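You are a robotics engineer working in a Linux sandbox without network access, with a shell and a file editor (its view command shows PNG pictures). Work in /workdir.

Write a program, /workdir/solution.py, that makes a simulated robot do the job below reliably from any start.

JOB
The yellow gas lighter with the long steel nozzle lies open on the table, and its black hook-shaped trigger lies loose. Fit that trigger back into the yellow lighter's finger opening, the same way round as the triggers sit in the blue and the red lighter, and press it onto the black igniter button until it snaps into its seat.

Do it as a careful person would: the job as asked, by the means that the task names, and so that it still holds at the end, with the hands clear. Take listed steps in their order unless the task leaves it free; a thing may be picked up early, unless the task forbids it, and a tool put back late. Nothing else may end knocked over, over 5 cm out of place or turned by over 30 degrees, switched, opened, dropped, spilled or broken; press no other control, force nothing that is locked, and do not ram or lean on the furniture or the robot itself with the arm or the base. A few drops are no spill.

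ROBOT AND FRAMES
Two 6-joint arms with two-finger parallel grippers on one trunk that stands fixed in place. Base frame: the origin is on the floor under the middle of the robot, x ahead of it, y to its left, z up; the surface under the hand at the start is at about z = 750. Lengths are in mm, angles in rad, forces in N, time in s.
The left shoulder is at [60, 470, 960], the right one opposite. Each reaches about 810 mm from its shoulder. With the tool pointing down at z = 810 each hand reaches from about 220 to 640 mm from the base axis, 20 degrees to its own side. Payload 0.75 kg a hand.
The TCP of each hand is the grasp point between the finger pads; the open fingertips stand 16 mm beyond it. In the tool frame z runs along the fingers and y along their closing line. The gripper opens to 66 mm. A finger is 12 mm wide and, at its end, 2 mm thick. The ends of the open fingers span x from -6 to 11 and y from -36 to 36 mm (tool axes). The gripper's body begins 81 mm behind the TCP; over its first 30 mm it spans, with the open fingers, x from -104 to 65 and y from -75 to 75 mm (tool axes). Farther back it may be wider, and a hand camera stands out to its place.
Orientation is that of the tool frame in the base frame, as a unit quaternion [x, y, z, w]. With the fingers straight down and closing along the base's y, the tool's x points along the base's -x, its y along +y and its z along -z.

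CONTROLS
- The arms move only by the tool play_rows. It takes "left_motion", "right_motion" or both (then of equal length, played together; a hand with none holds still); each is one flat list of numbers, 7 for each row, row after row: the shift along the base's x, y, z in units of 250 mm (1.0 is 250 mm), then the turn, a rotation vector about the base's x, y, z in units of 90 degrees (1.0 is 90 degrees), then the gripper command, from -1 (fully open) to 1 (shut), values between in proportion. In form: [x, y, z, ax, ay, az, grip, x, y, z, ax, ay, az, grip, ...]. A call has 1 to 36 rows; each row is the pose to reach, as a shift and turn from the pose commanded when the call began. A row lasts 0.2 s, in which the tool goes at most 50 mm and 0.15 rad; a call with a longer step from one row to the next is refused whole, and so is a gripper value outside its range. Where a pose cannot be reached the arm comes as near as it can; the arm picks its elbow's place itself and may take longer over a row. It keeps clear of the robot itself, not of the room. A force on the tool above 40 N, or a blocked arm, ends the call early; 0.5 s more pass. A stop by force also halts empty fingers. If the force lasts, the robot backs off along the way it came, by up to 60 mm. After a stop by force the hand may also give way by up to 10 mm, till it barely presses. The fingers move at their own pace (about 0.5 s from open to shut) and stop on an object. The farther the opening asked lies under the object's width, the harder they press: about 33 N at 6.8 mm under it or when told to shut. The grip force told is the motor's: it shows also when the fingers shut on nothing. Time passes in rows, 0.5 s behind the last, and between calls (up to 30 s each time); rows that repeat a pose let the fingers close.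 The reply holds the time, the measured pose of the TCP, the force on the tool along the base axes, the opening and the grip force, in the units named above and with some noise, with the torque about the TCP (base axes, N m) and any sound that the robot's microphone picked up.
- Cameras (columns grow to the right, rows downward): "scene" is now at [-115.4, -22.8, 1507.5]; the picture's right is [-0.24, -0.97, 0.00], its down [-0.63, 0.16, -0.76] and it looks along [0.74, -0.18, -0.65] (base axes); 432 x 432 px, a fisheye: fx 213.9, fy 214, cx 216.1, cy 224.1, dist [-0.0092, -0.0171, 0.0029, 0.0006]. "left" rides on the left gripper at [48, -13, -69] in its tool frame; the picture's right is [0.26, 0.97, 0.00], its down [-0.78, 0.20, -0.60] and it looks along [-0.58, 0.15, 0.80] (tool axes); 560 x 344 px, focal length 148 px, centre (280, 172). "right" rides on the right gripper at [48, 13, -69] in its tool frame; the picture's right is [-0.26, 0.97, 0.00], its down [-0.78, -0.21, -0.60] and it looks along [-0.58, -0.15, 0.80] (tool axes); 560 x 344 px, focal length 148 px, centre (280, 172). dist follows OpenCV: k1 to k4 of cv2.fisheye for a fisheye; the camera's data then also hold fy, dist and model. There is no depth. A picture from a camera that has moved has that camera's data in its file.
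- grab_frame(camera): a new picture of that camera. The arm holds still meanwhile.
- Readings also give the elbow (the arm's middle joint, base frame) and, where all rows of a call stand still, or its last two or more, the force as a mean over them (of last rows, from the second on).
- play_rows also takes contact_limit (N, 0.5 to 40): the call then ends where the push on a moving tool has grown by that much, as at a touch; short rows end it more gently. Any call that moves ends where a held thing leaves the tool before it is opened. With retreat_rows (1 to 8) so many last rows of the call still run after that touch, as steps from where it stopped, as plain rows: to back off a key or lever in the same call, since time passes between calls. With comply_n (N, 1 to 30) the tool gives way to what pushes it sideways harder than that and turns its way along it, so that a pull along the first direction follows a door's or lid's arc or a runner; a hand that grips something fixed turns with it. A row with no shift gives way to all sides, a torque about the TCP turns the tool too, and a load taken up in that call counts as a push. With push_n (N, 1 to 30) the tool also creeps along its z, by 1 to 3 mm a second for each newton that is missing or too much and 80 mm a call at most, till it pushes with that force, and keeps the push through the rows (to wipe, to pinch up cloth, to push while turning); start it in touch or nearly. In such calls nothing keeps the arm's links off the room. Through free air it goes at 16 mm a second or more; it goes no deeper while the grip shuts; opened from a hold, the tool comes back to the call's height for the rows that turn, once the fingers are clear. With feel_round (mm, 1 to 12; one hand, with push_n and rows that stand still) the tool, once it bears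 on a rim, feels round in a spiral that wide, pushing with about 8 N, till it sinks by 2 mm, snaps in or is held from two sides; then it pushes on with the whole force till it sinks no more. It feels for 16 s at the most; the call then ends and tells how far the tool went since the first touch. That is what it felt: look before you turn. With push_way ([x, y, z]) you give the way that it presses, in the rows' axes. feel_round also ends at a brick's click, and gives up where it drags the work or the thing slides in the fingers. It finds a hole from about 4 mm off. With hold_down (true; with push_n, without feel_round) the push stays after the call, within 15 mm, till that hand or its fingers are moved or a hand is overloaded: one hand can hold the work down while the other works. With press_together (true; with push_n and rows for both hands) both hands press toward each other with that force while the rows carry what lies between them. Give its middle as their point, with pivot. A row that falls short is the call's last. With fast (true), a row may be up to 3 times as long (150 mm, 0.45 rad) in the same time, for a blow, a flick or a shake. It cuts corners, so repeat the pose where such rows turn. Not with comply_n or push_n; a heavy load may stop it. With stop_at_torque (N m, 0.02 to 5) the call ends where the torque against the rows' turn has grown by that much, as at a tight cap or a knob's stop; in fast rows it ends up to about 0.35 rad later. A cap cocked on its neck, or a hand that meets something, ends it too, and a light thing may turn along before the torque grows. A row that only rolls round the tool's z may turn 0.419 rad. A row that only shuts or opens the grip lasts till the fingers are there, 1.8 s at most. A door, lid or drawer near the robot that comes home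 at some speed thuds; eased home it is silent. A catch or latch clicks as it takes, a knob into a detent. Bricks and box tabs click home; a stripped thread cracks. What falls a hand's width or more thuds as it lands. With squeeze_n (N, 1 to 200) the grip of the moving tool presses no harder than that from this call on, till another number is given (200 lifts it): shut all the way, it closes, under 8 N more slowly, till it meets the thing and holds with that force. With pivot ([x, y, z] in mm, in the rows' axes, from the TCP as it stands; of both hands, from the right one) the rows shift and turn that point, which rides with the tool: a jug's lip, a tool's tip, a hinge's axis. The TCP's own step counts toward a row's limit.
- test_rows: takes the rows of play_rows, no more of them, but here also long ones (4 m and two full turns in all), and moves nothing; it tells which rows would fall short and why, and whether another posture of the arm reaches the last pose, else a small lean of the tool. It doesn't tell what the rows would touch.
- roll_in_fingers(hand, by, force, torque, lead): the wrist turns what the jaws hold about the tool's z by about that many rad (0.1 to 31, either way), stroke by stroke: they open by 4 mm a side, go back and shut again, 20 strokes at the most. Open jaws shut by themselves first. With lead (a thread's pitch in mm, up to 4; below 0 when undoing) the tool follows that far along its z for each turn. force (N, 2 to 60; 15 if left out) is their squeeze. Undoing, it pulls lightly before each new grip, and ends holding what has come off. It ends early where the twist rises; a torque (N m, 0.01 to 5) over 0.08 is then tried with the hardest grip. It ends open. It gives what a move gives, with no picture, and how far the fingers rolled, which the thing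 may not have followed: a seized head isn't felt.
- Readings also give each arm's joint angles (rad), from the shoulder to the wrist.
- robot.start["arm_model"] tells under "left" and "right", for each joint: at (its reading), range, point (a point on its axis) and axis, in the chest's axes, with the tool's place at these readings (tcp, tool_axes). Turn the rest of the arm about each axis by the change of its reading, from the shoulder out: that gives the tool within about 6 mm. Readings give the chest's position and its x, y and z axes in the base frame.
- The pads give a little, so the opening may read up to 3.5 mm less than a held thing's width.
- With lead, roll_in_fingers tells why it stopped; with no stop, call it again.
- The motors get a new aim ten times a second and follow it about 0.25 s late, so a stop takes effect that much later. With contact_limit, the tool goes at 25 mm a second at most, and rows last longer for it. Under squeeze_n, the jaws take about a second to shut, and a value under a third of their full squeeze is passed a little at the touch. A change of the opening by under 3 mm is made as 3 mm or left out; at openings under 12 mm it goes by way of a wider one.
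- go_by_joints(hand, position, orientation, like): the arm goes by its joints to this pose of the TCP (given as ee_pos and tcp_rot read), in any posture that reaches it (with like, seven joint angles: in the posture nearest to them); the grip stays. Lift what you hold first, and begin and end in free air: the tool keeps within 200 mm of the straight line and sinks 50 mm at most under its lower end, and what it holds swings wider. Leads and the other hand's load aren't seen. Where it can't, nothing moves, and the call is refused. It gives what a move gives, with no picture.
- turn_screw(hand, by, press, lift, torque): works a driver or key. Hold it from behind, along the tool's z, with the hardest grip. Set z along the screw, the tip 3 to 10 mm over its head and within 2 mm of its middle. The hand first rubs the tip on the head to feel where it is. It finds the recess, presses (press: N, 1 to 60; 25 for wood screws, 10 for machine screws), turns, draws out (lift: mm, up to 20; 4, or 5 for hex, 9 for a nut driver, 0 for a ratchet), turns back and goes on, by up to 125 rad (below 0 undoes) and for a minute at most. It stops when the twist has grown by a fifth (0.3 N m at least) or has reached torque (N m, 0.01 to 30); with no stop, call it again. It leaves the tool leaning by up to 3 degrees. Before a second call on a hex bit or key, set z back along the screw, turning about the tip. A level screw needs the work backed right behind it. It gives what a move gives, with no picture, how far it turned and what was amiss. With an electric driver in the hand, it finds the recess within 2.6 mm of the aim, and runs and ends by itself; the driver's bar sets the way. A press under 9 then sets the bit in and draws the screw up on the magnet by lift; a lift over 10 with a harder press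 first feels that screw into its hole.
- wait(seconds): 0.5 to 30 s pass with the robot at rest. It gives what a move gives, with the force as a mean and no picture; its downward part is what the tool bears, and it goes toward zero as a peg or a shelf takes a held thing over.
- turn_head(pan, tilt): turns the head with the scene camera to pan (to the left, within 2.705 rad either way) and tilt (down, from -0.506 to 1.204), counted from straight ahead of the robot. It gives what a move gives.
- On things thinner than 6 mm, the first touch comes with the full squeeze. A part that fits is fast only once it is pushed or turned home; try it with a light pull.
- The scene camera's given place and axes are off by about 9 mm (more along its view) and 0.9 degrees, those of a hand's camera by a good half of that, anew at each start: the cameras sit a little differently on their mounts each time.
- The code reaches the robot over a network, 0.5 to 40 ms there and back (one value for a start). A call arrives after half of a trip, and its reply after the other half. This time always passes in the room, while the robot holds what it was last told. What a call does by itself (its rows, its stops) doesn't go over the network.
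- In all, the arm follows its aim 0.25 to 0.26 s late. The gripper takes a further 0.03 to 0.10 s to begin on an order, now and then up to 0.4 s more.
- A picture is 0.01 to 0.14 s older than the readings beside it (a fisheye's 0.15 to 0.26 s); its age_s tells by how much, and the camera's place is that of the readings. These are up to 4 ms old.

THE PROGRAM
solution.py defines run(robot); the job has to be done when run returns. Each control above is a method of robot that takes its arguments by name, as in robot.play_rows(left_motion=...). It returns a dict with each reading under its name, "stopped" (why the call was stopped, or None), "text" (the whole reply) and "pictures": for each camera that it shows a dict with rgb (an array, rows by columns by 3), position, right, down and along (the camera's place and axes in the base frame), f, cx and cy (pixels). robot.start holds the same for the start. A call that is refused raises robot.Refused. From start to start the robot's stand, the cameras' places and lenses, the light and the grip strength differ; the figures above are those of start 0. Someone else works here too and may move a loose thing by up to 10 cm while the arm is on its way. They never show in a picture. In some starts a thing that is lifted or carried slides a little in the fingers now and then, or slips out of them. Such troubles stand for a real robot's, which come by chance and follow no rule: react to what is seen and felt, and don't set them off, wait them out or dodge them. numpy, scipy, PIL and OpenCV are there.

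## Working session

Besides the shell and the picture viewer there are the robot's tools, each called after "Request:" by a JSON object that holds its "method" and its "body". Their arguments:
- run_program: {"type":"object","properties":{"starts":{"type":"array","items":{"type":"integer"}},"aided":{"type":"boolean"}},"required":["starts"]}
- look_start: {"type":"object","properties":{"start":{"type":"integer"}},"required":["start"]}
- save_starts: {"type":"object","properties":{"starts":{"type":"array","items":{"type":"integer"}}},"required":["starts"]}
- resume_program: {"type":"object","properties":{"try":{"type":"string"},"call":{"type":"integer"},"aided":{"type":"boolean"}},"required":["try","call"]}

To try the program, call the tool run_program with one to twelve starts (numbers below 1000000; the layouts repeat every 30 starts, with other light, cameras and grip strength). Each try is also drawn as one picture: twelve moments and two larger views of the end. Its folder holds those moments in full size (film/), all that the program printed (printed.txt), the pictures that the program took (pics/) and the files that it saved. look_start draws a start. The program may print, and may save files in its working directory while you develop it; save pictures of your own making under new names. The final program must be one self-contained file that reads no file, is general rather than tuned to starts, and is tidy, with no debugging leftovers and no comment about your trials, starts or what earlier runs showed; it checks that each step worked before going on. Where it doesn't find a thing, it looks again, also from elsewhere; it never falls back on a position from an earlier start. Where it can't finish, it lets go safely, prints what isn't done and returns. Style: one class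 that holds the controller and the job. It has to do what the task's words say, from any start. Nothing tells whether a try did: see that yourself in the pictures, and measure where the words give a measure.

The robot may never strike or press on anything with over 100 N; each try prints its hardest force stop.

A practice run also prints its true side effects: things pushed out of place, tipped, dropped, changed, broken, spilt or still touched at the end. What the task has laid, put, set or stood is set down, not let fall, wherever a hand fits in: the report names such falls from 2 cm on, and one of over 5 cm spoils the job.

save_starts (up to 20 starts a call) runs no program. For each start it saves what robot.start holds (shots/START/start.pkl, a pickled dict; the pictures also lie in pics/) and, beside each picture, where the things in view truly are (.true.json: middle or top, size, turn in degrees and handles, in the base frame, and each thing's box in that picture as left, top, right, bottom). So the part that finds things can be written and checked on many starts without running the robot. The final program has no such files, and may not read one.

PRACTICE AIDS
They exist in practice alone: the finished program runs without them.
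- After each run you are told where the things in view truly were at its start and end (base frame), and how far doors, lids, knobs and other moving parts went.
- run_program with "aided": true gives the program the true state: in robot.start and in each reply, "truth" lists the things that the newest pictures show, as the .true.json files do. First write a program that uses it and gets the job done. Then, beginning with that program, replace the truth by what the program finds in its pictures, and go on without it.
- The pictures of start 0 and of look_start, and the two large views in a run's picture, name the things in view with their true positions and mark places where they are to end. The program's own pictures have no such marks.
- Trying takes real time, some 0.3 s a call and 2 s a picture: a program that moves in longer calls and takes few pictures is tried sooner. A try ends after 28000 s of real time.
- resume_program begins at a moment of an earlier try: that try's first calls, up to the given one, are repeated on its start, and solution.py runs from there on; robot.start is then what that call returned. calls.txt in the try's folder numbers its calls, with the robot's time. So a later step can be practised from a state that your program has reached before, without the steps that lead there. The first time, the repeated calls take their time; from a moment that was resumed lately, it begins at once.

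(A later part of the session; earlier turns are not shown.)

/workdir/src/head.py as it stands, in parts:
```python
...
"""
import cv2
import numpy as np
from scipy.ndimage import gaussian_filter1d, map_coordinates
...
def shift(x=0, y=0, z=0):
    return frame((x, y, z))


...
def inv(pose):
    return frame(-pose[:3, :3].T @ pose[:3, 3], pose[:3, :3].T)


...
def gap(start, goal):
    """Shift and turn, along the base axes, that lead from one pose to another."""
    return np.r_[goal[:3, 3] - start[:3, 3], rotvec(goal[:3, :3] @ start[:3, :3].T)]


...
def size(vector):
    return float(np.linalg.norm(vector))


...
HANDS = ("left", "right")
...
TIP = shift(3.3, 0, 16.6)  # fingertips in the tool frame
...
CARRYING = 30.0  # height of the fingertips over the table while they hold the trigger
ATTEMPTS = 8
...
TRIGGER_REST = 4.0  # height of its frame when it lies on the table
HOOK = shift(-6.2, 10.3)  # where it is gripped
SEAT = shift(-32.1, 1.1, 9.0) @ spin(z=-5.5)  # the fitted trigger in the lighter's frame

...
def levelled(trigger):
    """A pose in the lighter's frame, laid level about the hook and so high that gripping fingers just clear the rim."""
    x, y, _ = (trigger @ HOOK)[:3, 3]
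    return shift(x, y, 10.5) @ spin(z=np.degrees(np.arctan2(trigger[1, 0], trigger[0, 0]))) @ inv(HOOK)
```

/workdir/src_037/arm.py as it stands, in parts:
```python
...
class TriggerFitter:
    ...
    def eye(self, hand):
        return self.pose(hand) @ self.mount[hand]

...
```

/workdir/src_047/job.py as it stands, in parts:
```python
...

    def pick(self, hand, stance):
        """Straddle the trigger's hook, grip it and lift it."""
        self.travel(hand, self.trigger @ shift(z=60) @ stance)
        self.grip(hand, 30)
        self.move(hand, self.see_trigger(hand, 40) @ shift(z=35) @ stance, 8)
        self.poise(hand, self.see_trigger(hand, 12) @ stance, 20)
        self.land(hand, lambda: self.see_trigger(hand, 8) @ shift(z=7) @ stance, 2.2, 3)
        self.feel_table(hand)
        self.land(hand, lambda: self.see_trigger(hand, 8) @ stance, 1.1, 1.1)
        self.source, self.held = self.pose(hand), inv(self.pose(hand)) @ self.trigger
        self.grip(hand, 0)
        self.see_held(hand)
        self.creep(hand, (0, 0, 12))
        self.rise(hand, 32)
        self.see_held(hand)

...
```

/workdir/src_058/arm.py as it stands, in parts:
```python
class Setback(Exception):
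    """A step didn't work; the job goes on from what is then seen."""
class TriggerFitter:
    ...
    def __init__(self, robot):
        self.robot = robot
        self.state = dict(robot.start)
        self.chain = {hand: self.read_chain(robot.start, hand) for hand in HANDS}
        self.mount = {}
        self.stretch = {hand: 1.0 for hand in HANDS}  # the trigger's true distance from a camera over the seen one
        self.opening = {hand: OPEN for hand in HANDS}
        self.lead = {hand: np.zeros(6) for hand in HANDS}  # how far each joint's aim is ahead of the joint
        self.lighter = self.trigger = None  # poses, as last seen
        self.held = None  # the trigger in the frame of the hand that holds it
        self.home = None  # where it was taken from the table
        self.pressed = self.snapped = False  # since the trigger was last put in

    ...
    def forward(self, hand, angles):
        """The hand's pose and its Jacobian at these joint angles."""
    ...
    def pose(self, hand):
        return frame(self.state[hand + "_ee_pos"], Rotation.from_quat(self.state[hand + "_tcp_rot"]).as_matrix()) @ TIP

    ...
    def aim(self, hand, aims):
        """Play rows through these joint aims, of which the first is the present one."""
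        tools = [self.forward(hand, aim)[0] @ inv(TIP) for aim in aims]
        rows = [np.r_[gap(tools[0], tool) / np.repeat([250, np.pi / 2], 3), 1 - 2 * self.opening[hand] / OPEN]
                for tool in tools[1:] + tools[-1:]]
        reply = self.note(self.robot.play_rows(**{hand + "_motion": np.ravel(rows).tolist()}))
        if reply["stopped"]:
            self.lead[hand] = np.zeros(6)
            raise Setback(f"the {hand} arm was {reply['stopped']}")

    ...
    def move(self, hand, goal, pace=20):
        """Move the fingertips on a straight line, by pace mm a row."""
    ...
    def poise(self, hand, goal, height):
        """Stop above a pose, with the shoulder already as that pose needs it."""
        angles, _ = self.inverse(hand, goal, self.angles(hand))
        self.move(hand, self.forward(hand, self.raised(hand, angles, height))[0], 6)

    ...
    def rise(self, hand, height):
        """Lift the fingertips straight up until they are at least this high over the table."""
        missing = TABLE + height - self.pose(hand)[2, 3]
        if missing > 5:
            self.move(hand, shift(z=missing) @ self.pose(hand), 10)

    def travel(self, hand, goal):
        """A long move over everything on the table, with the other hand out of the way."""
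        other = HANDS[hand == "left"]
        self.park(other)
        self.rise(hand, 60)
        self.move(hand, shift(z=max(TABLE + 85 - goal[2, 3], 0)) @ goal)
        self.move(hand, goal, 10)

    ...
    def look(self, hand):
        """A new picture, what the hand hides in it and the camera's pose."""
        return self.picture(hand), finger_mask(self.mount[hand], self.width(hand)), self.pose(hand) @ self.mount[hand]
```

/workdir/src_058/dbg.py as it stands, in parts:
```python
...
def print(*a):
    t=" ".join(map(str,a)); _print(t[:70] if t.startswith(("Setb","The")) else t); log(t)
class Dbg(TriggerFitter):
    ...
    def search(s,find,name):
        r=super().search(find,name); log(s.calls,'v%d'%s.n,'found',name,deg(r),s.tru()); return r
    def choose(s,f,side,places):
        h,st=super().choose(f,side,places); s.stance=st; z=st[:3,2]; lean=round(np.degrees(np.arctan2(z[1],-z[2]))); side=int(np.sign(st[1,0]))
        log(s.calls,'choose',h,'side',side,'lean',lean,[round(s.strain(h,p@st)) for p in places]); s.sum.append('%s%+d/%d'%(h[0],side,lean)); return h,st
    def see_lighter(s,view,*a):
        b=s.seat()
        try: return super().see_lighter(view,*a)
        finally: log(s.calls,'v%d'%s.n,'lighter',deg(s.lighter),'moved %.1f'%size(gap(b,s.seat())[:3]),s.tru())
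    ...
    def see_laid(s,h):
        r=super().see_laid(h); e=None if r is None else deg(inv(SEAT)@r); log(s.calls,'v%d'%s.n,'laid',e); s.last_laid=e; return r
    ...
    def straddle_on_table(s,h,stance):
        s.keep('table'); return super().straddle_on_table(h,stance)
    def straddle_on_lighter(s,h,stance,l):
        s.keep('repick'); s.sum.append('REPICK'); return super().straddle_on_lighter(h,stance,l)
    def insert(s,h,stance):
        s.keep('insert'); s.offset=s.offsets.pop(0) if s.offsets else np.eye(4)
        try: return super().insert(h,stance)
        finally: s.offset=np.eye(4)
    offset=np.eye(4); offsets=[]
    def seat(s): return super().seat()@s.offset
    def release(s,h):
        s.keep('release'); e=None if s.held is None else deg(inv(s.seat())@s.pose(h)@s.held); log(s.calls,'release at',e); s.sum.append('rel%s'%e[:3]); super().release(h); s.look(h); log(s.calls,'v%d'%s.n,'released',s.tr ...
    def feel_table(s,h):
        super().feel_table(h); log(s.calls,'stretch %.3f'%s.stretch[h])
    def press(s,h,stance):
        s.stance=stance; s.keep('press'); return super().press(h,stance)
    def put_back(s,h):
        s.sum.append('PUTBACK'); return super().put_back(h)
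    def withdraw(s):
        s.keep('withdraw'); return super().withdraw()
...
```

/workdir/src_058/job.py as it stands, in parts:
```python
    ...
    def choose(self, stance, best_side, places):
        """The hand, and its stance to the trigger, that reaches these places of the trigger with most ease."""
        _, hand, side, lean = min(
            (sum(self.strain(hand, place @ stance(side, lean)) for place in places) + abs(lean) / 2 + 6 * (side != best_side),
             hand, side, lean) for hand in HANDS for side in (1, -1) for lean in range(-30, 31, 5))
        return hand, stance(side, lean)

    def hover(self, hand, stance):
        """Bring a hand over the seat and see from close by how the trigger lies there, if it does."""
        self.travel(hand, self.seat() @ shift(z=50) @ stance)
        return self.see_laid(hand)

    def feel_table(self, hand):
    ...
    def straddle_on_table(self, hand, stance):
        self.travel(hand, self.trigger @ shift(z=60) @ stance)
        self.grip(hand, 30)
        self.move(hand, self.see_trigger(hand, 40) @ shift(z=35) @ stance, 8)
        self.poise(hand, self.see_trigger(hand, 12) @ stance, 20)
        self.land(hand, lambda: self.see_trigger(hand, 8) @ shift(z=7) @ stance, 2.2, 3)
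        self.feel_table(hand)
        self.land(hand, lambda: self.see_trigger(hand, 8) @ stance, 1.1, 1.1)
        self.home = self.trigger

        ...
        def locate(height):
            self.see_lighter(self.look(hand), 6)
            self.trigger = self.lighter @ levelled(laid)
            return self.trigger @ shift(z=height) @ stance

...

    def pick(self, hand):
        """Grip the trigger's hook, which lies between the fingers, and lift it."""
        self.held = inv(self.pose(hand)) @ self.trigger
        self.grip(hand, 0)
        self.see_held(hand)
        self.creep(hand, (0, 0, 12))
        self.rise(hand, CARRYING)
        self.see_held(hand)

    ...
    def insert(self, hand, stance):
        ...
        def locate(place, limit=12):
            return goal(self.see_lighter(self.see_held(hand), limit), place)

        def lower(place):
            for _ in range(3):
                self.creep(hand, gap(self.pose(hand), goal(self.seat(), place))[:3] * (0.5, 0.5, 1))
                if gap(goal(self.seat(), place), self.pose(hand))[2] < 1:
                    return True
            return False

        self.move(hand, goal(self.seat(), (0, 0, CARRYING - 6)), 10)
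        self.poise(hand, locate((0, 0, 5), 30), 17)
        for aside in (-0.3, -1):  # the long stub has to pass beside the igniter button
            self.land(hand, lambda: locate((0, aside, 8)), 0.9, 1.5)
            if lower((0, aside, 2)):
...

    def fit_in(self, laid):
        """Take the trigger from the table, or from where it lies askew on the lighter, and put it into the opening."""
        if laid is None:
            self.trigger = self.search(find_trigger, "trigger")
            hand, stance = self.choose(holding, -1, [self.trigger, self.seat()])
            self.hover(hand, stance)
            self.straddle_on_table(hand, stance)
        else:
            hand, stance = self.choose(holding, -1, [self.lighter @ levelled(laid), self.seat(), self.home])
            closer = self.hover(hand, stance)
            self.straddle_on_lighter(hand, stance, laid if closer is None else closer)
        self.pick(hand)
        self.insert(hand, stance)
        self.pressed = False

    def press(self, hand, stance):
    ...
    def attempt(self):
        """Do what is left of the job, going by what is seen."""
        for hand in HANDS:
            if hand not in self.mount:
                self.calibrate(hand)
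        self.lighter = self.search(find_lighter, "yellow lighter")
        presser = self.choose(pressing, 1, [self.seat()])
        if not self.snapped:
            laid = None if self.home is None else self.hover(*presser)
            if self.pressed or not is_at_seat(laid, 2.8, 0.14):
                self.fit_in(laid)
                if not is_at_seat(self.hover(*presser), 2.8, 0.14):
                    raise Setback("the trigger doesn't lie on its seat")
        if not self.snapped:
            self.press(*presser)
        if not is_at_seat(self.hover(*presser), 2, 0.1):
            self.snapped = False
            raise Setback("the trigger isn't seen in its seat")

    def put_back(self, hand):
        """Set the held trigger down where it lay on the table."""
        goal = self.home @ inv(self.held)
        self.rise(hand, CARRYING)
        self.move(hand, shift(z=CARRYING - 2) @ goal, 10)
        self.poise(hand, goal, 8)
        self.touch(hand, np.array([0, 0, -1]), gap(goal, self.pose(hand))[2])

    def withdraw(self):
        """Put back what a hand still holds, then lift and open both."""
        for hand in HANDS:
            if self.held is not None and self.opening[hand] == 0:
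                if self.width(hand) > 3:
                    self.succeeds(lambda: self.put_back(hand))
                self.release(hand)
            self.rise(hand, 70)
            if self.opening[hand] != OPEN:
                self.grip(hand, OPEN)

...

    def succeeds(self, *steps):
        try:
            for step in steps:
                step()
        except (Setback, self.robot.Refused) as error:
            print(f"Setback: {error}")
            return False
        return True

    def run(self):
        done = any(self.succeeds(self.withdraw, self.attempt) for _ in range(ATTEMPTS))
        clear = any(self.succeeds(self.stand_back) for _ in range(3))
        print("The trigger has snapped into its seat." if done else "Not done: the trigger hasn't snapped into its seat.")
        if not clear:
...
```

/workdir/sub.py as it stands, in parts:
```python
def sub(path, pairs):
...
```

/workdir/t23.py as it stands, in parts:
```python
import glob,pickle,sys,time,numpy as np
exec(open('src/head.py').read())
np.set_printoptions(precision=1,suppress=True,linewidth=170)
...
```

```bash
cd /workdir; cat sub.py; cat > ed1.py <<'E'
from sub import sub
sub('src/arm.py','''        tools = [self.forward(hand, aim)[0] @ inv(TIP) for aim in aims]
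        rows =''','''        tools = [self.forward(hand, aims[0])[0] @ inv(TIP)]
        for here, there in zip(aims, aims[1:]):
            way = gap(tools[-1], self.forward(hand, there)[0] @ inv(TIP))
            count = 1 + int(max(size(way[:3]) / 47, size(way[3:]) / 0.145))
            tools += [self.forward(hand, aim)[0] @ inv(TIP) for aim in np.linspace(here, there, count + 1)[1:]]
        rows =''')
sub('src/arm.py','''        self.home = None  # where it was taken from the table
''','''        self.home = None  # its place on the table
        self.grasp = None  # the hand's stance to it at the last pick
''')
sub('src/head.py','''SEAT = shift(-32.1''','''BESIDE = shift(0, -70, TRIGGER_REST)  # a handy place for the trigger, in the lighter's frame
SEAT = shift(-32.1''')
sub('src/job.py','''        """The hand, and its stance to the trigger, that reaches these places of the trigger with most ease."""
        _, hand, side, lean = min(
            (sum(self.strain(hand, place @ stance(side, lean)) for place in places) + abs(lean) / 2 + 6 * (side != best_side),
             hand, side, lean) for hand in HANDS for side in (1, -1) for lean in range(-30, 31, 5))
        return hand, stance(side, lean)

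    def hover(self, hand, stance):
        """Bring a hand over the seat and see from close by how the trigger lies there, if it does."""
        self.travel(hand, self.seat() @ shift(z=50) @ stance)
        return self.see_laid(hand)
''','''        """The hand and its stance to the trigger that reach these places of the trigger best, and how awkward that is.

        A lean toward the hook's end counts double, because it leaves the fingers less to hold.
        """
        def awkwardness(hand, side, lean):
            strain = sum(self.strain(hand, place @ stance(side, lean)) for place in places)
            return strain + max(lean / 2, -lean) + 6 * (side != best_side)

        least, hand, side, lean = min((awkwardness(*option), *option) for option in product(HANDS, (1, -1), range(-30, 31, 5)))
        return hand, stance(side, lean), least

    def hover(self, hand, stance):
        """Bring a hand over the seat and see from close by how the trigger lies there, if it does."""
        if size(gap(self.pose(hand), self.seat())[:2]) > 40:
            self.travel(hand, self.seat() @ stance @ shift(z=-100))
            self.see_lighter(self.look(hand), 60)
        self.travel(hand, self.seat() @ stance @ shift(z=-50))
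        return self.see_laid(hand)
''')
sub('src/head.py','import cv2\n','from itertools import product\n\nimport cv2\n')
sub('src/job.py','self.travel(hand, self.trigger @ shift(z=60) @ stance)','self.travel(hand, self.trigger @ stance @ shift(z=-60))')
sub('src/job.py','''    def pick(self, hand):
        """Grip the trigger's hook, which lies between the fingers, and lift it."""
        self.held = inv(self.pose(hand)) @ self.trigger
''','''    def pick(self, hand, stance):
        """Grip the trigger's hook, which lies between the fingers, and lift it."""
        self.held, self.grasp = inv(self.pose(hand)) @ self.trigger, stance
''')
sub('src/job.py','''                if gap(goal(self.seat(), place), self.pose(hand))[2] < 1:
                    return True
            return False

        self.move(hand, goal(self.seat(), (0, 0, CARRYING - 6)), 10)
        self.poise(hand, locate((0, 0, 5), 30), 17)
        for aside in (-0.3, -1):  # the long stub has to pass beside the igniter button
''','''                miss = gap(goal(self.seat(), (0, 0, place[2])), self.pose(hand))
                if miss[2] < 1:
                    return size(miss[:2]) < 2.2
            return False

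        self.rise(hand, CARRYING)
        self.move(hand, goal(self.seat(), (0, 0, CARRYING - 6)), 10)
        self.poise(hand, locate((0, 0, 5), 30), 17)
        for aside in (-0.3, -0.9, -0.3):  # the long stub has to pass beside the igniter button
''')
sub('src/job.py','''    def fit_in(self, laid):
        """Take the trigger from the table, or from where it lies askew on the lighter, and put it into the opening."""
        if laid is None:
            self.trigger = self.search(find_trigger, "trigger")
            hand, stance = self.choose(holding, -1, [self.trigger, self.seat()])
            self.hover(hand, stance)
            self.straddle_on_table(hand, stance)
        else:
            hand, stance = self.choose(holding, -1, [self.lighter @ levelled(laid), self.seat(), self.home])
            closer = self.hover(hand, stance)
            self.straddle_on_lighter(hand, stance, laid if closer is None else closer)
        self.pick(hand)
        self.insert(hand, stance)
        self.pressed = False
''','''    def bring_beside(self):
        """Lay the trigger beside the lighter, unless it lies there already."""
        place = self.lighter @ BESIDE
        if size(gap(self.trigger, place)[[0, 1, 5]] * (1, 1, 60)) > 35:
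            hand, stance, _ = self.choose(holding, -1, [self.trigger, place])
            self.straddle_on_table(hand, stance)
            self.pick(hand, stance)
            self.home = shift(z=gap(place, self.home)[2]) @ place
            self.withdraw()
            self.trigger = self.search(find_trigger, "trigger")

    def fit_in(self, laid):
        """Take the trigger from the table, or from where it lies askew on the lighter, and put it into the opening."""
        if laid is None:
            self.trigger = self.search(find_trigger, "trigger")
            hand, stance, awkwardness = self.choose(holding, -1, [self.trigger, self.seat()])
            if awkwardness > 12:
                self.bring_beside()
                hand, stance, _ = self.choose(holding, -1, [self.trigger, self.seat()])
            self.hover(hand, stance)
            self.straddle_on_table(hand, stance)
        else:
            hand, stance, _ = self.choose(holding, -1, [self.lighter @ levelled(laid), self.seat(), self.home])
            closer = self.hover(hand, stance)
            self.straddle_on_lighter(hand, stance, laid if closer is None else closer)
        self.pick(hand, stance)
        self.pressed = False
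        if not self.succeeds(2, lambda: self.insert(hand, stance)):
            raise Setback("the trigger couldn't be put into the opening")
''')
sub('src/job.py','presser = self.choose(pressing, 1, [self.seat()])','presser = self.choose(pressing, 1, [self.seat()])[:2]')
sub('src/job.py','''        """Set the held trigger down where it lay on the table."""
        goal = self.home @ inv(self.held)
''','''        """Set the held trigger down at its place on the table."""
        goal = self.home @ self.grasp
''')
sub('src/job.py','self.succeeds(lambda: self.put_back(hand))','self.succeeds(3, lambda: self.put_back(hand))')
sub('src/job.py','''    def succeeds(self, *steps):
        try:
            for step in steps:
                step()
        except (Setback, self.robot.Refused) as error:
            print(f"Setback: {error}")
            return False
        return True

    def run(self):
        done = any(self.succeeds(self.withdraw, self.attempt) for _ in range(ATTEMPTS))
        clear = any(self.succeeds(self.stand_back) for _ in range(3))
''','''    def succeeds(self, tries, *steps):
        """Whether these steps all go through in one of so many tries."""
        for _ in range(tries):
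            try:
                for step in steps:
                    step()
                return True
            except (Setback, self.robot.Refused) as error:
                print(f"Setback: {error}")
        return False

    def run(self):
        done = self.succeeds(ATTEMPTS, self.withdraw, self.attempt)
        clear = self.succeeds(3, self.stand_back)
''')
sub('src/dbg.py',"h,st=super().choose(f,side,places);","h,st,c=super().choose(f,side,places); c+=s.bias.pop(0) if f is holding and s.bias else 0;")
sub('src/dbg.py',"s.sum.append('%s%+d/%d'%(h[0],side,lean)); return h,st","s.sum.append('%s%+d/%d'%(h[0],side,lean)); return h,st,c")
sub('src/dbg.py',"    offset=np.eye(4); offsets=[]","    offset=np.eye(4); offsets=[]; bias=[]")
E
python3 ed1.py; cat > src/r3.py <<'E'
def run(robot):
    c=Dbg(robot); c.bias=[20]
    try: c.run()
    except Exception: print(traceback.format_exc())
    print(*c.sum)
E
./mk.sh head.py arm.py job.py dbg.py r3.py
```

```text
def sub(path, pairs):
    s=open(path).read()
    for a,b in pairs:
        if isinstance(a,tuple):
            assert s.count(a[0])==1,(path,a,s.count(a[0]))
            i=s.index(a[0]); j=s.index(a[1],i) if a[1] else len(s); s=s[:i]+b+s[j:]
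        else:
            assert s.count(a)==1,(path,a,s.count(a))
            s=s.replace(a,b)
    open(path,'w').write(s)Traceback (most recent call last):
  File "/workdir/ed1.py", line 2, in <module>
    sub('src/arm.py','''        tools = [self.forward(hand, aim)[0] @ inv(TIP) for aim in aims]
    ~~~^^^^^^^^^^^^^^^^^^^^^^^^^^^^^^^^^^^^^^^^^^^^^^^^^^^^^^^^^^^^^^^^^^^^^^^^^^^^^^^^^^^^^^^^
            rows =''','''        tools = [self.forward(hand, aims[0])[0] @ inv(TIP)]
            ^^^^^^^^^^^^^^^^^^^^^^^^^^^^^^^^^^^^^^^^^^^^^^^^^^^^^^^^^^^^^^^^^^^^^^^^
    ...<3 lines>...
                tools += [self.forward(hand, aim)[0] @ inv(TIP) for aim in np.linspace(here, there, count + 1)[1:]]
                ^^^^^^^^^^^^^^^^^^^^^^^^^^^^^^^^^^^^^^^^^^^^^^^^^^^^^^^^^^^^^^^^^^^^^^^^^^^^^^^^^^^^^^^^^^^^^^^^^^^
            rows =''')
            ^^^^^^^^^^
TypeError: sub() takes 2 positional arguments but 3 were given
```

Request:
{"method": "run_program", "body": {"starts": [101,104,102,103], "aided": true}}

```text
start 101: the program ran to its end; ended at 114 s after 81 calls; force stops 0; side effects: none; picture: runs/060_start101/film.png
truly, at the start (base frame, mm): yellow lighter igniter button middle [327.0, 61.0, 759.0], slid to -0.0 (shut 0.0, open 4.0); ignition wire middle [355.0, 58.0, 761.0]; gas hose middle [348.0, 55.0, 756.0]; gas lighter middle [381.0, 55.0, 757.0], turned 0.0 degrees; yellow lighter gas lever middle [316.0, 51.0, 761.0], slid to -0.0 (shut 0.0, open 4.0); lighter cover middle [575.0, -293.0, 764.0], turned 3.0 degrees; gas lighter middle [631.0, -290.0, 757.0], turned 3.0 degrees; lighter trigger middle [598.0, -289.0, 759.0], turned -90.0 degrees; lighter trigger middle [435.0, -37.0, 754.0], turned -90.0 degrees; lighter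 cover middle [585.0, -367.0, 764.0], turned -4.0 degrees; small screwdriver middle [625.0, -57.0, 758.0], turned 51.0 degrees; lighter cover middle [598.0, 134.0, 755.0], turned 58.0 degrees; lighter collar middle [647.0, -296.0, 759.0], turned 5.0 degrees; lighter trigger middle [608.0, -365.0, 759.0], turned -90.0 degrees; gas lighter middle [641.0, -370.0, 757.0], turned -4.0 degrees; lighter collar middle [656.0, -378.0, 759.0], turned -2.0 degrees
truly, at the end (base frame, mm): yellow lighter igniter button middle [324.0, 62.0, 759.0], slid to -0.0 (shut 0.0, open 4.0); yellow lighter gas lever middle [312.0, 52.0, 761.0], slid to -0.0 (shut 0.0, open 4.0); lighter trigger middle [347.0, 57.0, 759.0], turned -108.0 degrees; ignition wire middle [351.0, 58.0, 757.0]; lighter cover middle [575.0, -293.0, 764.0], turned 3.0 degrees; gas hose middle [344.0, 55.0, 756.0]; gas lighter middle [378.0, 56.0, 757.0], turned 0.0 degrees; lighter cover middle [585.0, -367.0, 764.0], turned -4.0 degrees; yellow lighter flame lever middle [303.0, 39.0, 759.0], turned to 0.0 degrees (shut -14.0, open 14.0); gas lighter middle [631.0, -290.0, 757.0], turned 3.0 degrees; gas lighter middle [641.0, -370.0, 757.0], turned -4.0 degrees; tape roll middle [622.0, 295.0, 763.0], turned -70.0 degrees; candle snuffer middle [536.0, -567.0, 766.0], turned -78.0 degrees; lighter cover middle [598.0, 134.0, 755.0], turned 58.0 degrees; lighter collar middle [647.0, -296.0, 759.0], turned 5.0 degrees; tape tile middle [685.0, 375.0, 751.0], turned -82.0 degrees
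truly, parts that move: yellow lighter igniter button slides from 0 (shut) to 4 (open) mm: -0 at the start, -0 to 0.1 on the way, -0 at the end; yellow lighter gas lever slides from 0 (shut) to 4 (open) mm: -0 at the start, -0 to -0 on the way, -0 at the end; yellow lighter flame lever turns from -14 (shut) to 14 (open) degrees: 0 at the start, 0 to 0 on the way, 0 at the end
The trigger has snapped into its seat.
l+1/0 l-1/-20 L1 L1 L3 rel[ 0.  -1.8  2.2] [-31. 1.5 2. ] yaw -8 tilt 5 seat[-0.1 -0.3  5.9 -1.7] L2 snap@68 press24/16N seat[-0.1  0.   1.8 -0.4]

start 104: the program ran to its end; ended at 129 s after 96 calls; force stops 0; side effects: none; picture: runs/060_start104/film.png
truly, at the start (base frame, mm): lighter trigger middle [435.0, 13.0, 754.0], turned -90.0 degrees; tape roll middle [622.0, 345.0, 763.0], turned -70.0 degrees; lighter cover middle [598.0, 184.0, 755.0], turned 58.0 degrees; lighter cover middle [575.0, -243.0, 764.0], turned 3.0 degrees; ignition wire middle [355.0, 108.0, 761.0]; small screwdriver middle [625.0, -7.0, 758.0], turned 51.0 degrees; gas lighter middle [631.0, -240.0, 757.0], turned 3.0 degrees; gas lighter middle [381.0, 105.0, 757.0], turned 0.0 degrees; lighter trigger middle [598.0, -239.0, 759.0], turned -90.0 degrees; tweezers middle [555.0, 476.0, 754.0], turned -8.0 degrees; gas hose middle [348.0, 105.0, 756.0]; tweezer arm middle [550.0, 481.0, 754.0], turned to -0.0 degrees (shut 0.0, open 4.0); lighter cover middle [585.0, -317.0, 764.0], turned -4.0 degrees; lace mat middle [650.0, 100.0, 750.0], its own corners [[526.0, 273.0, 750.0], [526.0, -73.0, 750.0], [774.0, -74.0, 750.0], [774.0, 273.0, 750.0]], 100% lying open; lighter collar middle [647.0, -246.0, 759.0], turned 5.0 degrees; tape tile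 middle [685.0, 425.0, 751.0], turned -82.0 degrees
truly, at the end (base frame, mm): yellow lighter igniter button middle [324.0, 114.0, 759.0], slid to -0.0 (shut 0.0, open 4.0); yellow lighter gas lever middle [312.0, 104.0, 761.0], slid to -0.0 (shut 0.0, open 4.0); lighter trigger middle [347.0, 108.0, 759.0], turned -110.0 degrees; ignition wire middle [351.0, 109.0, 757.0]; gas hose middle [344.0, 106.0, 756.0]; gas lighter middle [378.0, 106.0, 757.0], turned -1.0 degrees; yellow lighter flame lever middle [303.0, 91.0, 759.0], turned to 0.0 degrees (shut -14.0, open 14.0); lighter cover middle [585.0, -317.0, 764.0], turned -4.0 degrees; lighter cover middle [575.0, -243.0, 764.0], turned 3.0 degrees; gas lighter middle [642.0, -320.0, 757.0], turned -4.0 degrees; gas lighter middle [631.0, -240.0, 757.0], turned 3.0 degrees; tape roll middle [622.0, 345.0, 763.0], turned -70.0 degrees; candle snuffer middle [536.0, -517.0, 766.0], turned -78.0 degrees; lighter cover middle [598.0, 184.0, 755.0], turned 58.0 degrees; lighter collar middle [647.0, -246.0, 759.0], turned 5.0 degrees; tape tile middle [685.0, 425.0, 751.0], turned -82.0 degrees
truly, parts that move: tweezer arm turns from 0 (shut) to 4 (open) degrees: -0 at the start, -0 to -0 on the way, -0 at the end; yellow lighter igniter button slides from 0 (shut) to 4 (open) mm: -0 at the start, -0 to 0.2 on the way, -0 at the end; yellow lighter gas lever slides from 0 (shut) to 4 (open) mm: -0 at the start, -0 to -0 on the way, -0 at the end; yellow lighter flame lever turns from -14 (shut) to 14 (open) degrees: 0 at the start, 0 to 0 on the way, 0 at the end
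The trigger has snapped into its seat.
l+1/0 l-1/-5 L2 L6 L2 rel[ 0.4 -0.5  2.4] [-31. 1.5 3. ] yaw -8 tilt 4 seat[ 0.  -0.3  4.8 -1.7] L4 snap@83 press28/20N seat[ 0.2  0.1 -0.1 -1.1]

start 102: the program ran to its end; ended at 142 s after 93 calls; force stops 0; side effects: none; picture: runs/060_start102/film.png
truly, at the start (base frame, mm): lighter trigger middle [385.0, 13.0, 754.0], turned -90.0 degrees; ignition wire middle [305.0, 108.0, 761.0]; gas lighter middle [331.0, 105.0, 757.0], turned 0.0 degrees; lighter cover middle [548.0, 184.0, 755.0], turned 58.0 degrees; small screwdriver middle [575.0, -7.0, 758.0], turned 51.0 degrees; lighter cover middle [525.0, -243.0, 764.0], turned 3.0 degrees; lighter trigger middle [548.0, -239.0, 759.0], turned -90.0 degrees; gas lighter middle [581.0, -240.0, 757.0], turned 3.0 degrees; tape roll middle [572.0, 345.0, 763.0], turned -70.0 degrees; lighter cover middle [535.0, -317.0, 764.0], turned -4.0 degrees; lighter collar middle [597.0, -246.0, 759.0], turned 5.0 degrees; lace mat middle [600.0, 100.0, 750.0], its own corners [[476.0, 273.0, 750.0], [476.0, -73.0, 750.0], [724.0, -74.0, 750.0], [724.0, 273.0, 750.0]], 100% lying open; lighter collar middle [640.0, -16.0, 759.0], turned -174.0 degrees; gas lighter middle [592.0, -320.0, 757.0], turned -4.0 degrees; tweezers middle [505.0, 476.0, 754.0], turned -8.0 degrees; tape tile middle [635.0, 425.0, 751.0], turned -82.0 degrees
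truly, at the end (base frame, mm): yellow lighter igniter button middle [276.0, 112.0, 759.0], slid to -0.0 (shut 0.0, open 4.0); ignition wire middle [303.0, 108.0, 757.0]; lighter trigger middle [299.0, 107.0, 759.0], turned -107.0 degrees; gas hose middle [296.0, 105.0, 756.0]; yellow lighter gas lever middle [265.0, 102.0, 761.0], slid to -0.0 (shut 0.0, open 4.0); gas lighter middle [330.0, 106.0, 757.0], turned 1.0 degrees; lighter cover middle [535.0, -317.0, 764.0], turned -4.0 degrees; yellow lighter flame lever middle [256.0, 89.0, 759.0], turned to 0.0 degrees (shut -14.0, open 14.0); lighter cover middle [525.0, -243.0, 764.0], turned 3.0 degrees; gas lighter middle [592.0, -320.0, 757.0], turned -4.0 degrees; gas lighter middle [581.0, -240.0, 757.0], turned 3.0 degrees; tape roll middle [572.0, 345.0, 763.0], turned -70.0 degrees; lighter trigger middle [548.0, -239.0, 759.0], turned -90.0 degrees; lighter cover middle [548.0, 184.0, 755.0], turned 58.0 degrees; candle snuffer middle [486.0, -517.0, 766.0], turned -78.0 degrees; pliers middle [498.0, 562.0, 758.0], turned -22.0 degrees
truly, parts that move: yellow lighter igniter button slides from 0 (shut) to 4 (open) mm: -0 at the start, -0 to 0.1 on the way, -0 at the end; yellow lighter gas lever slides from 0 (shut) to 4 (open) mm: -0 at the start, -0 to -0 on the way, -0 at the end; tweezer arm turns from 0 (shut) to 4 (open) degrees: -0 at the start, -0 to -0 on the way, -0 at the end; yellow lighter flame lever turns from -14 (shut) to 14 (open) degrees: 0 at the start, 0 to 0 on the way, 0 at the end
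The trigger has snapped into its seat.
l+1/0 l-1/0 L2 L2 L3 rel[ 1.3 -0.4  2.8] [-31. 0.5 3. ] yaw -9 tilt 2 seat[ 0.6 -0.3  6.3 -2.6] L1 snap@81 press28/22N seat[ 0.1  0.2  2.7 -0.8]

start 103: the program ran to its end; ended at 363 s after 207 calls; force stops 0; side effects: none; picture: runs/060_start103/film.png
truly, at the start (base frame, mm): ignition wire middle [355.0, 8.0, 761.0]; yellow lighter gas lever middle [316.0, 1.0, 761.0], slid to -0.0 (shut 0.0, open 4.0); gas hose middle [348.0, 5.0, 756.0]; gas lighter middle [381.0, 5.0, 757.0], turned 0.0 degrees; yellow lighter flame lever middle [307.0, -12.0, 759.0], turned to 0.0 degrees (shut -14.0, open 14.0); lighter trigger middle [435.0, -87.0, 754.0], turned -90.0 degrees; lighter cover middle [575.0, -343.0, 764.0], turned 3.0 degrees; small screwdriver middle [625.0, -107.0, 758.0], turned 51.0 degrees; gas lighter middle [631.0, -340.0, 757.0], turned 3.0 degrees; lighter trigger middle [598.0, -339.0, 759.0], turned -90.0 degrees; lighter cover middle [598.0, 84.0, 755.0], turned 58.0 degrees; lighter cover middle [585.0, -417.0, 764.0], turned -4.0 degrees; tape roll middle [622.0, 245.0, 763.0], turned -70.0 degrees; lighter collar middle [646.0, -346.0, 759.0], turned 5.0 degrees; gas lighter middle [641.0, -420.0, 757.0], turned -4.0 degrees; lighter trigger middle [608.0, -415.0, 759.0], turned -90.0 degrees
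truly, at the end (base frame, mm): yellow lighter igniter button middle [327.0, 13.0, 759.0], slid to -0.0 (shut 0.0, open 4.0); tweezers middle [555.0, 376.0, 754.0], turned -8.0 degrees; lighter cover middle [575.0, -343.0, 764.0], turned 3.0 degrees; pliers middle [548.0, 462.0, 758.0], turned -22.0 degrees; lighter cover middle [585.0, -417.0, 764.0], turned -4.0 degrees; gas lighter middle [631.0, -340.0, 757.0], turned 3.0 degrees; yellow lighter flame lever middle [306.0, -10.0, 759.0], turned to 0.0 degrees (shut -14.0, open 14.0); gas lighter middle [641.0, -420.0, 757.0], turned -4.0 degrees; yellow lighter gas lever middle [316.0, 3.0, 761.0], slid to -0.0 (shut 0.0, open 4.0); lighter trigger middle [350.0, 7.0, 759.0], turned -108.0 degrees; ignition wire middle [355.0, 7.0, 756.0]; gas hose middle [347.0, 4.0, 755.0]; gas lighter middle [381.0, 4.0, 757.0], turned -2.0 degrees; tape roll middle [622.0, 245.0, 763.0], turned -70.0 degrees; lighter collar middle [646.0, -346.0, 759.0], turned 5.0 degrees; small screwdriver middle [625.0, -107.0, 758.0], turned 51.0 degrees
truly, parts that move: yellow lighter gas lever slides from 0 (shut) to 4 (open) mm: -0 at the start, -0 to -0 on the way, -0 at the end; yellow lighter flame lever turns from -14 (shut) to 14 (open) degrees: 0 at the start, 0 to 0 on the way, 0 at the end; yellow lighter igniter button slides from 0 (shut) to 4 (open) mm: -0 at the start, -0 to 0.1 on the way, -0 at the end
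Setback: the trigger doesn't lie on its seat
Setback: the trigger has tipped in the fingers
The trigger has snapped into its seat.
l+1/0 r-1/5 L1 L1 L2 rel[0.4 0.7 2.6] [-30. 5. 4.] yaw 11 tilt 15 seat[ 0.6  3.3 -4.6 17.6] r+1/0 seat[ 0.4  3.3  1.8 16.2] r-1/5 seat[ 0.6  4.3 -2.5 18.8] REPICK L2 L2 PUTBACK rel[ 97.4 -81.6  -4.8] [ 55. -91. -3.] yaw 14 tilt 0 l+1/0 r-1/5 L1 L3 L3 rel[-0.  -0.6  2. ] [-32. 2.4 2. ] yaw -5 tilt 6 seat[-0.9  0.2  7.   2.5] L2 snap@193 press32/19N seat[-0.5 -0.   1.   1.1]
```

```bash
cd /workdir; diff -rq src src_058; sed -i '1s/.*/import sub as _s\ndef sub(p,a,b): _s.sub(p,[(a,b)])/' ed1.py; python3 ed1.py && ./mk.sh head.py arm.py job.py dbg.py r3.py; diff -rq src src_058; python3 lg.py 060_start103 30 62 | cut -c1-200
```

```text
Files src/head.py and src_058/head.py differ
Only in src: r3.py
Files src/arm.py and src_058/arm.py differ
Files src/dbg.py and src_058/dbg.py differ
Files src/head.py and src_058/head.py differ
Files src/job.py and src_058/job.py differ
Only in src: r3.py
31 v13 held [0.5 1.4 -1.3 1.9 -0.1 1.1] w 11.4 seat [-0.4 -2.5 21 -2.8 -0.6 0.3]
31 v13 lighter [382.6 3.8 750 -0.7 -1 -1.7] moved 1.2 T rel [-32 -1 22] yaw -6 tilt 1 [775, 784] L [381, 5] 0
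33 v14 held [0.5 1.5 -1.6 1.7 0.2 1.1] w 11.4 seat [0.7 0.4 23 -3.8 -1.6 0]
33 v14 lighter [382.6 4.1 749.6 -1.2 -0.9 -1.7] moved 0.6 T rel [-30 2 25] yaw -6 tilt 4 [776, 788] L [381, 5] 0
35 v15 held [0.5 2.7 -1.6 0.8 0.6 -0.3] w 11.2 seat [0.4 -0.7 10.4 -0.5 -0.7 1.3]
35 v15 lighter [382.3 3.9 749.4 -1.4 -0.5 -1.8] moved 0.2 T rel [-30 1 12] yaw -5 tilt 1 [764, 773] L [381, 5] 0
37 v16 held [0.5 2.7 -1.7 0.8 1 -0.2] w 11.2 seat [-0.4 0.2 8.6 0.1 -1.6 -0.2]
37 v16 lighter [382.2 3.9 749 -1.1 -0.6 -1.8] moved 0.4 T rel [-31 2 10] yaw -6 tilt 1 [762, 771] L [381, 5] 0
37 land [0.2 -0.4 2.5] [-0.2 0.6 1] [0.6 -0.6 -0.2]
38 creep [0.1 -0.4 -7] got [0.8 0.4 -5.8]
39 creep [-0.3 -0.6 -1.2] got [0 -0.1 -0]
40 creep [-0.3 -0.5 -1.2] got [0 -0 -0.2]
KEPT release after call 40
40 release at [0.4 0.7 2.6 1.2 -1.5 -0.3]
42 creep [0 0 14] got [-1.7 -3.2 8.9]
43 v17 released T rel [-30 5 4] yaw 11 tilt 15 [752, 771] L [381, 5] 0
50 v18 lighter [386.1 12.1 747.3 -1 0.5 -1.5] moved 9 T rel [-30 5 4] yaw 11 tilt 15 [752, 771] L [381, 5] 0
50 v18 laid [0.6 3.3 1.4 -11.3 -4.6 17.6]
Setback: the trigger doesn't lie on its seat
KEPT withdraw after call 50
53 v19 found yellow lighter [385.9 11.9 747.8 -1 0.5 -1.5] T rel [-30 5 4] yaw 11 tilt 15 [752, 771] L [381, 5] 0
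53 choose right side 1 lean 0 [0]
60 v20 lighter [382.3 4.9 750.3 -0.9 -0.5 -1.5] moved 8.2 T rel [-30 5 4] yaw 11 tilt 15 [752, 771] L [381, 5] 0
60 v20 laid [0.4 3.3 1.3 -10 1.8 16.2]
60 choose right side -1 lean 5 [0, 0, 0]
```

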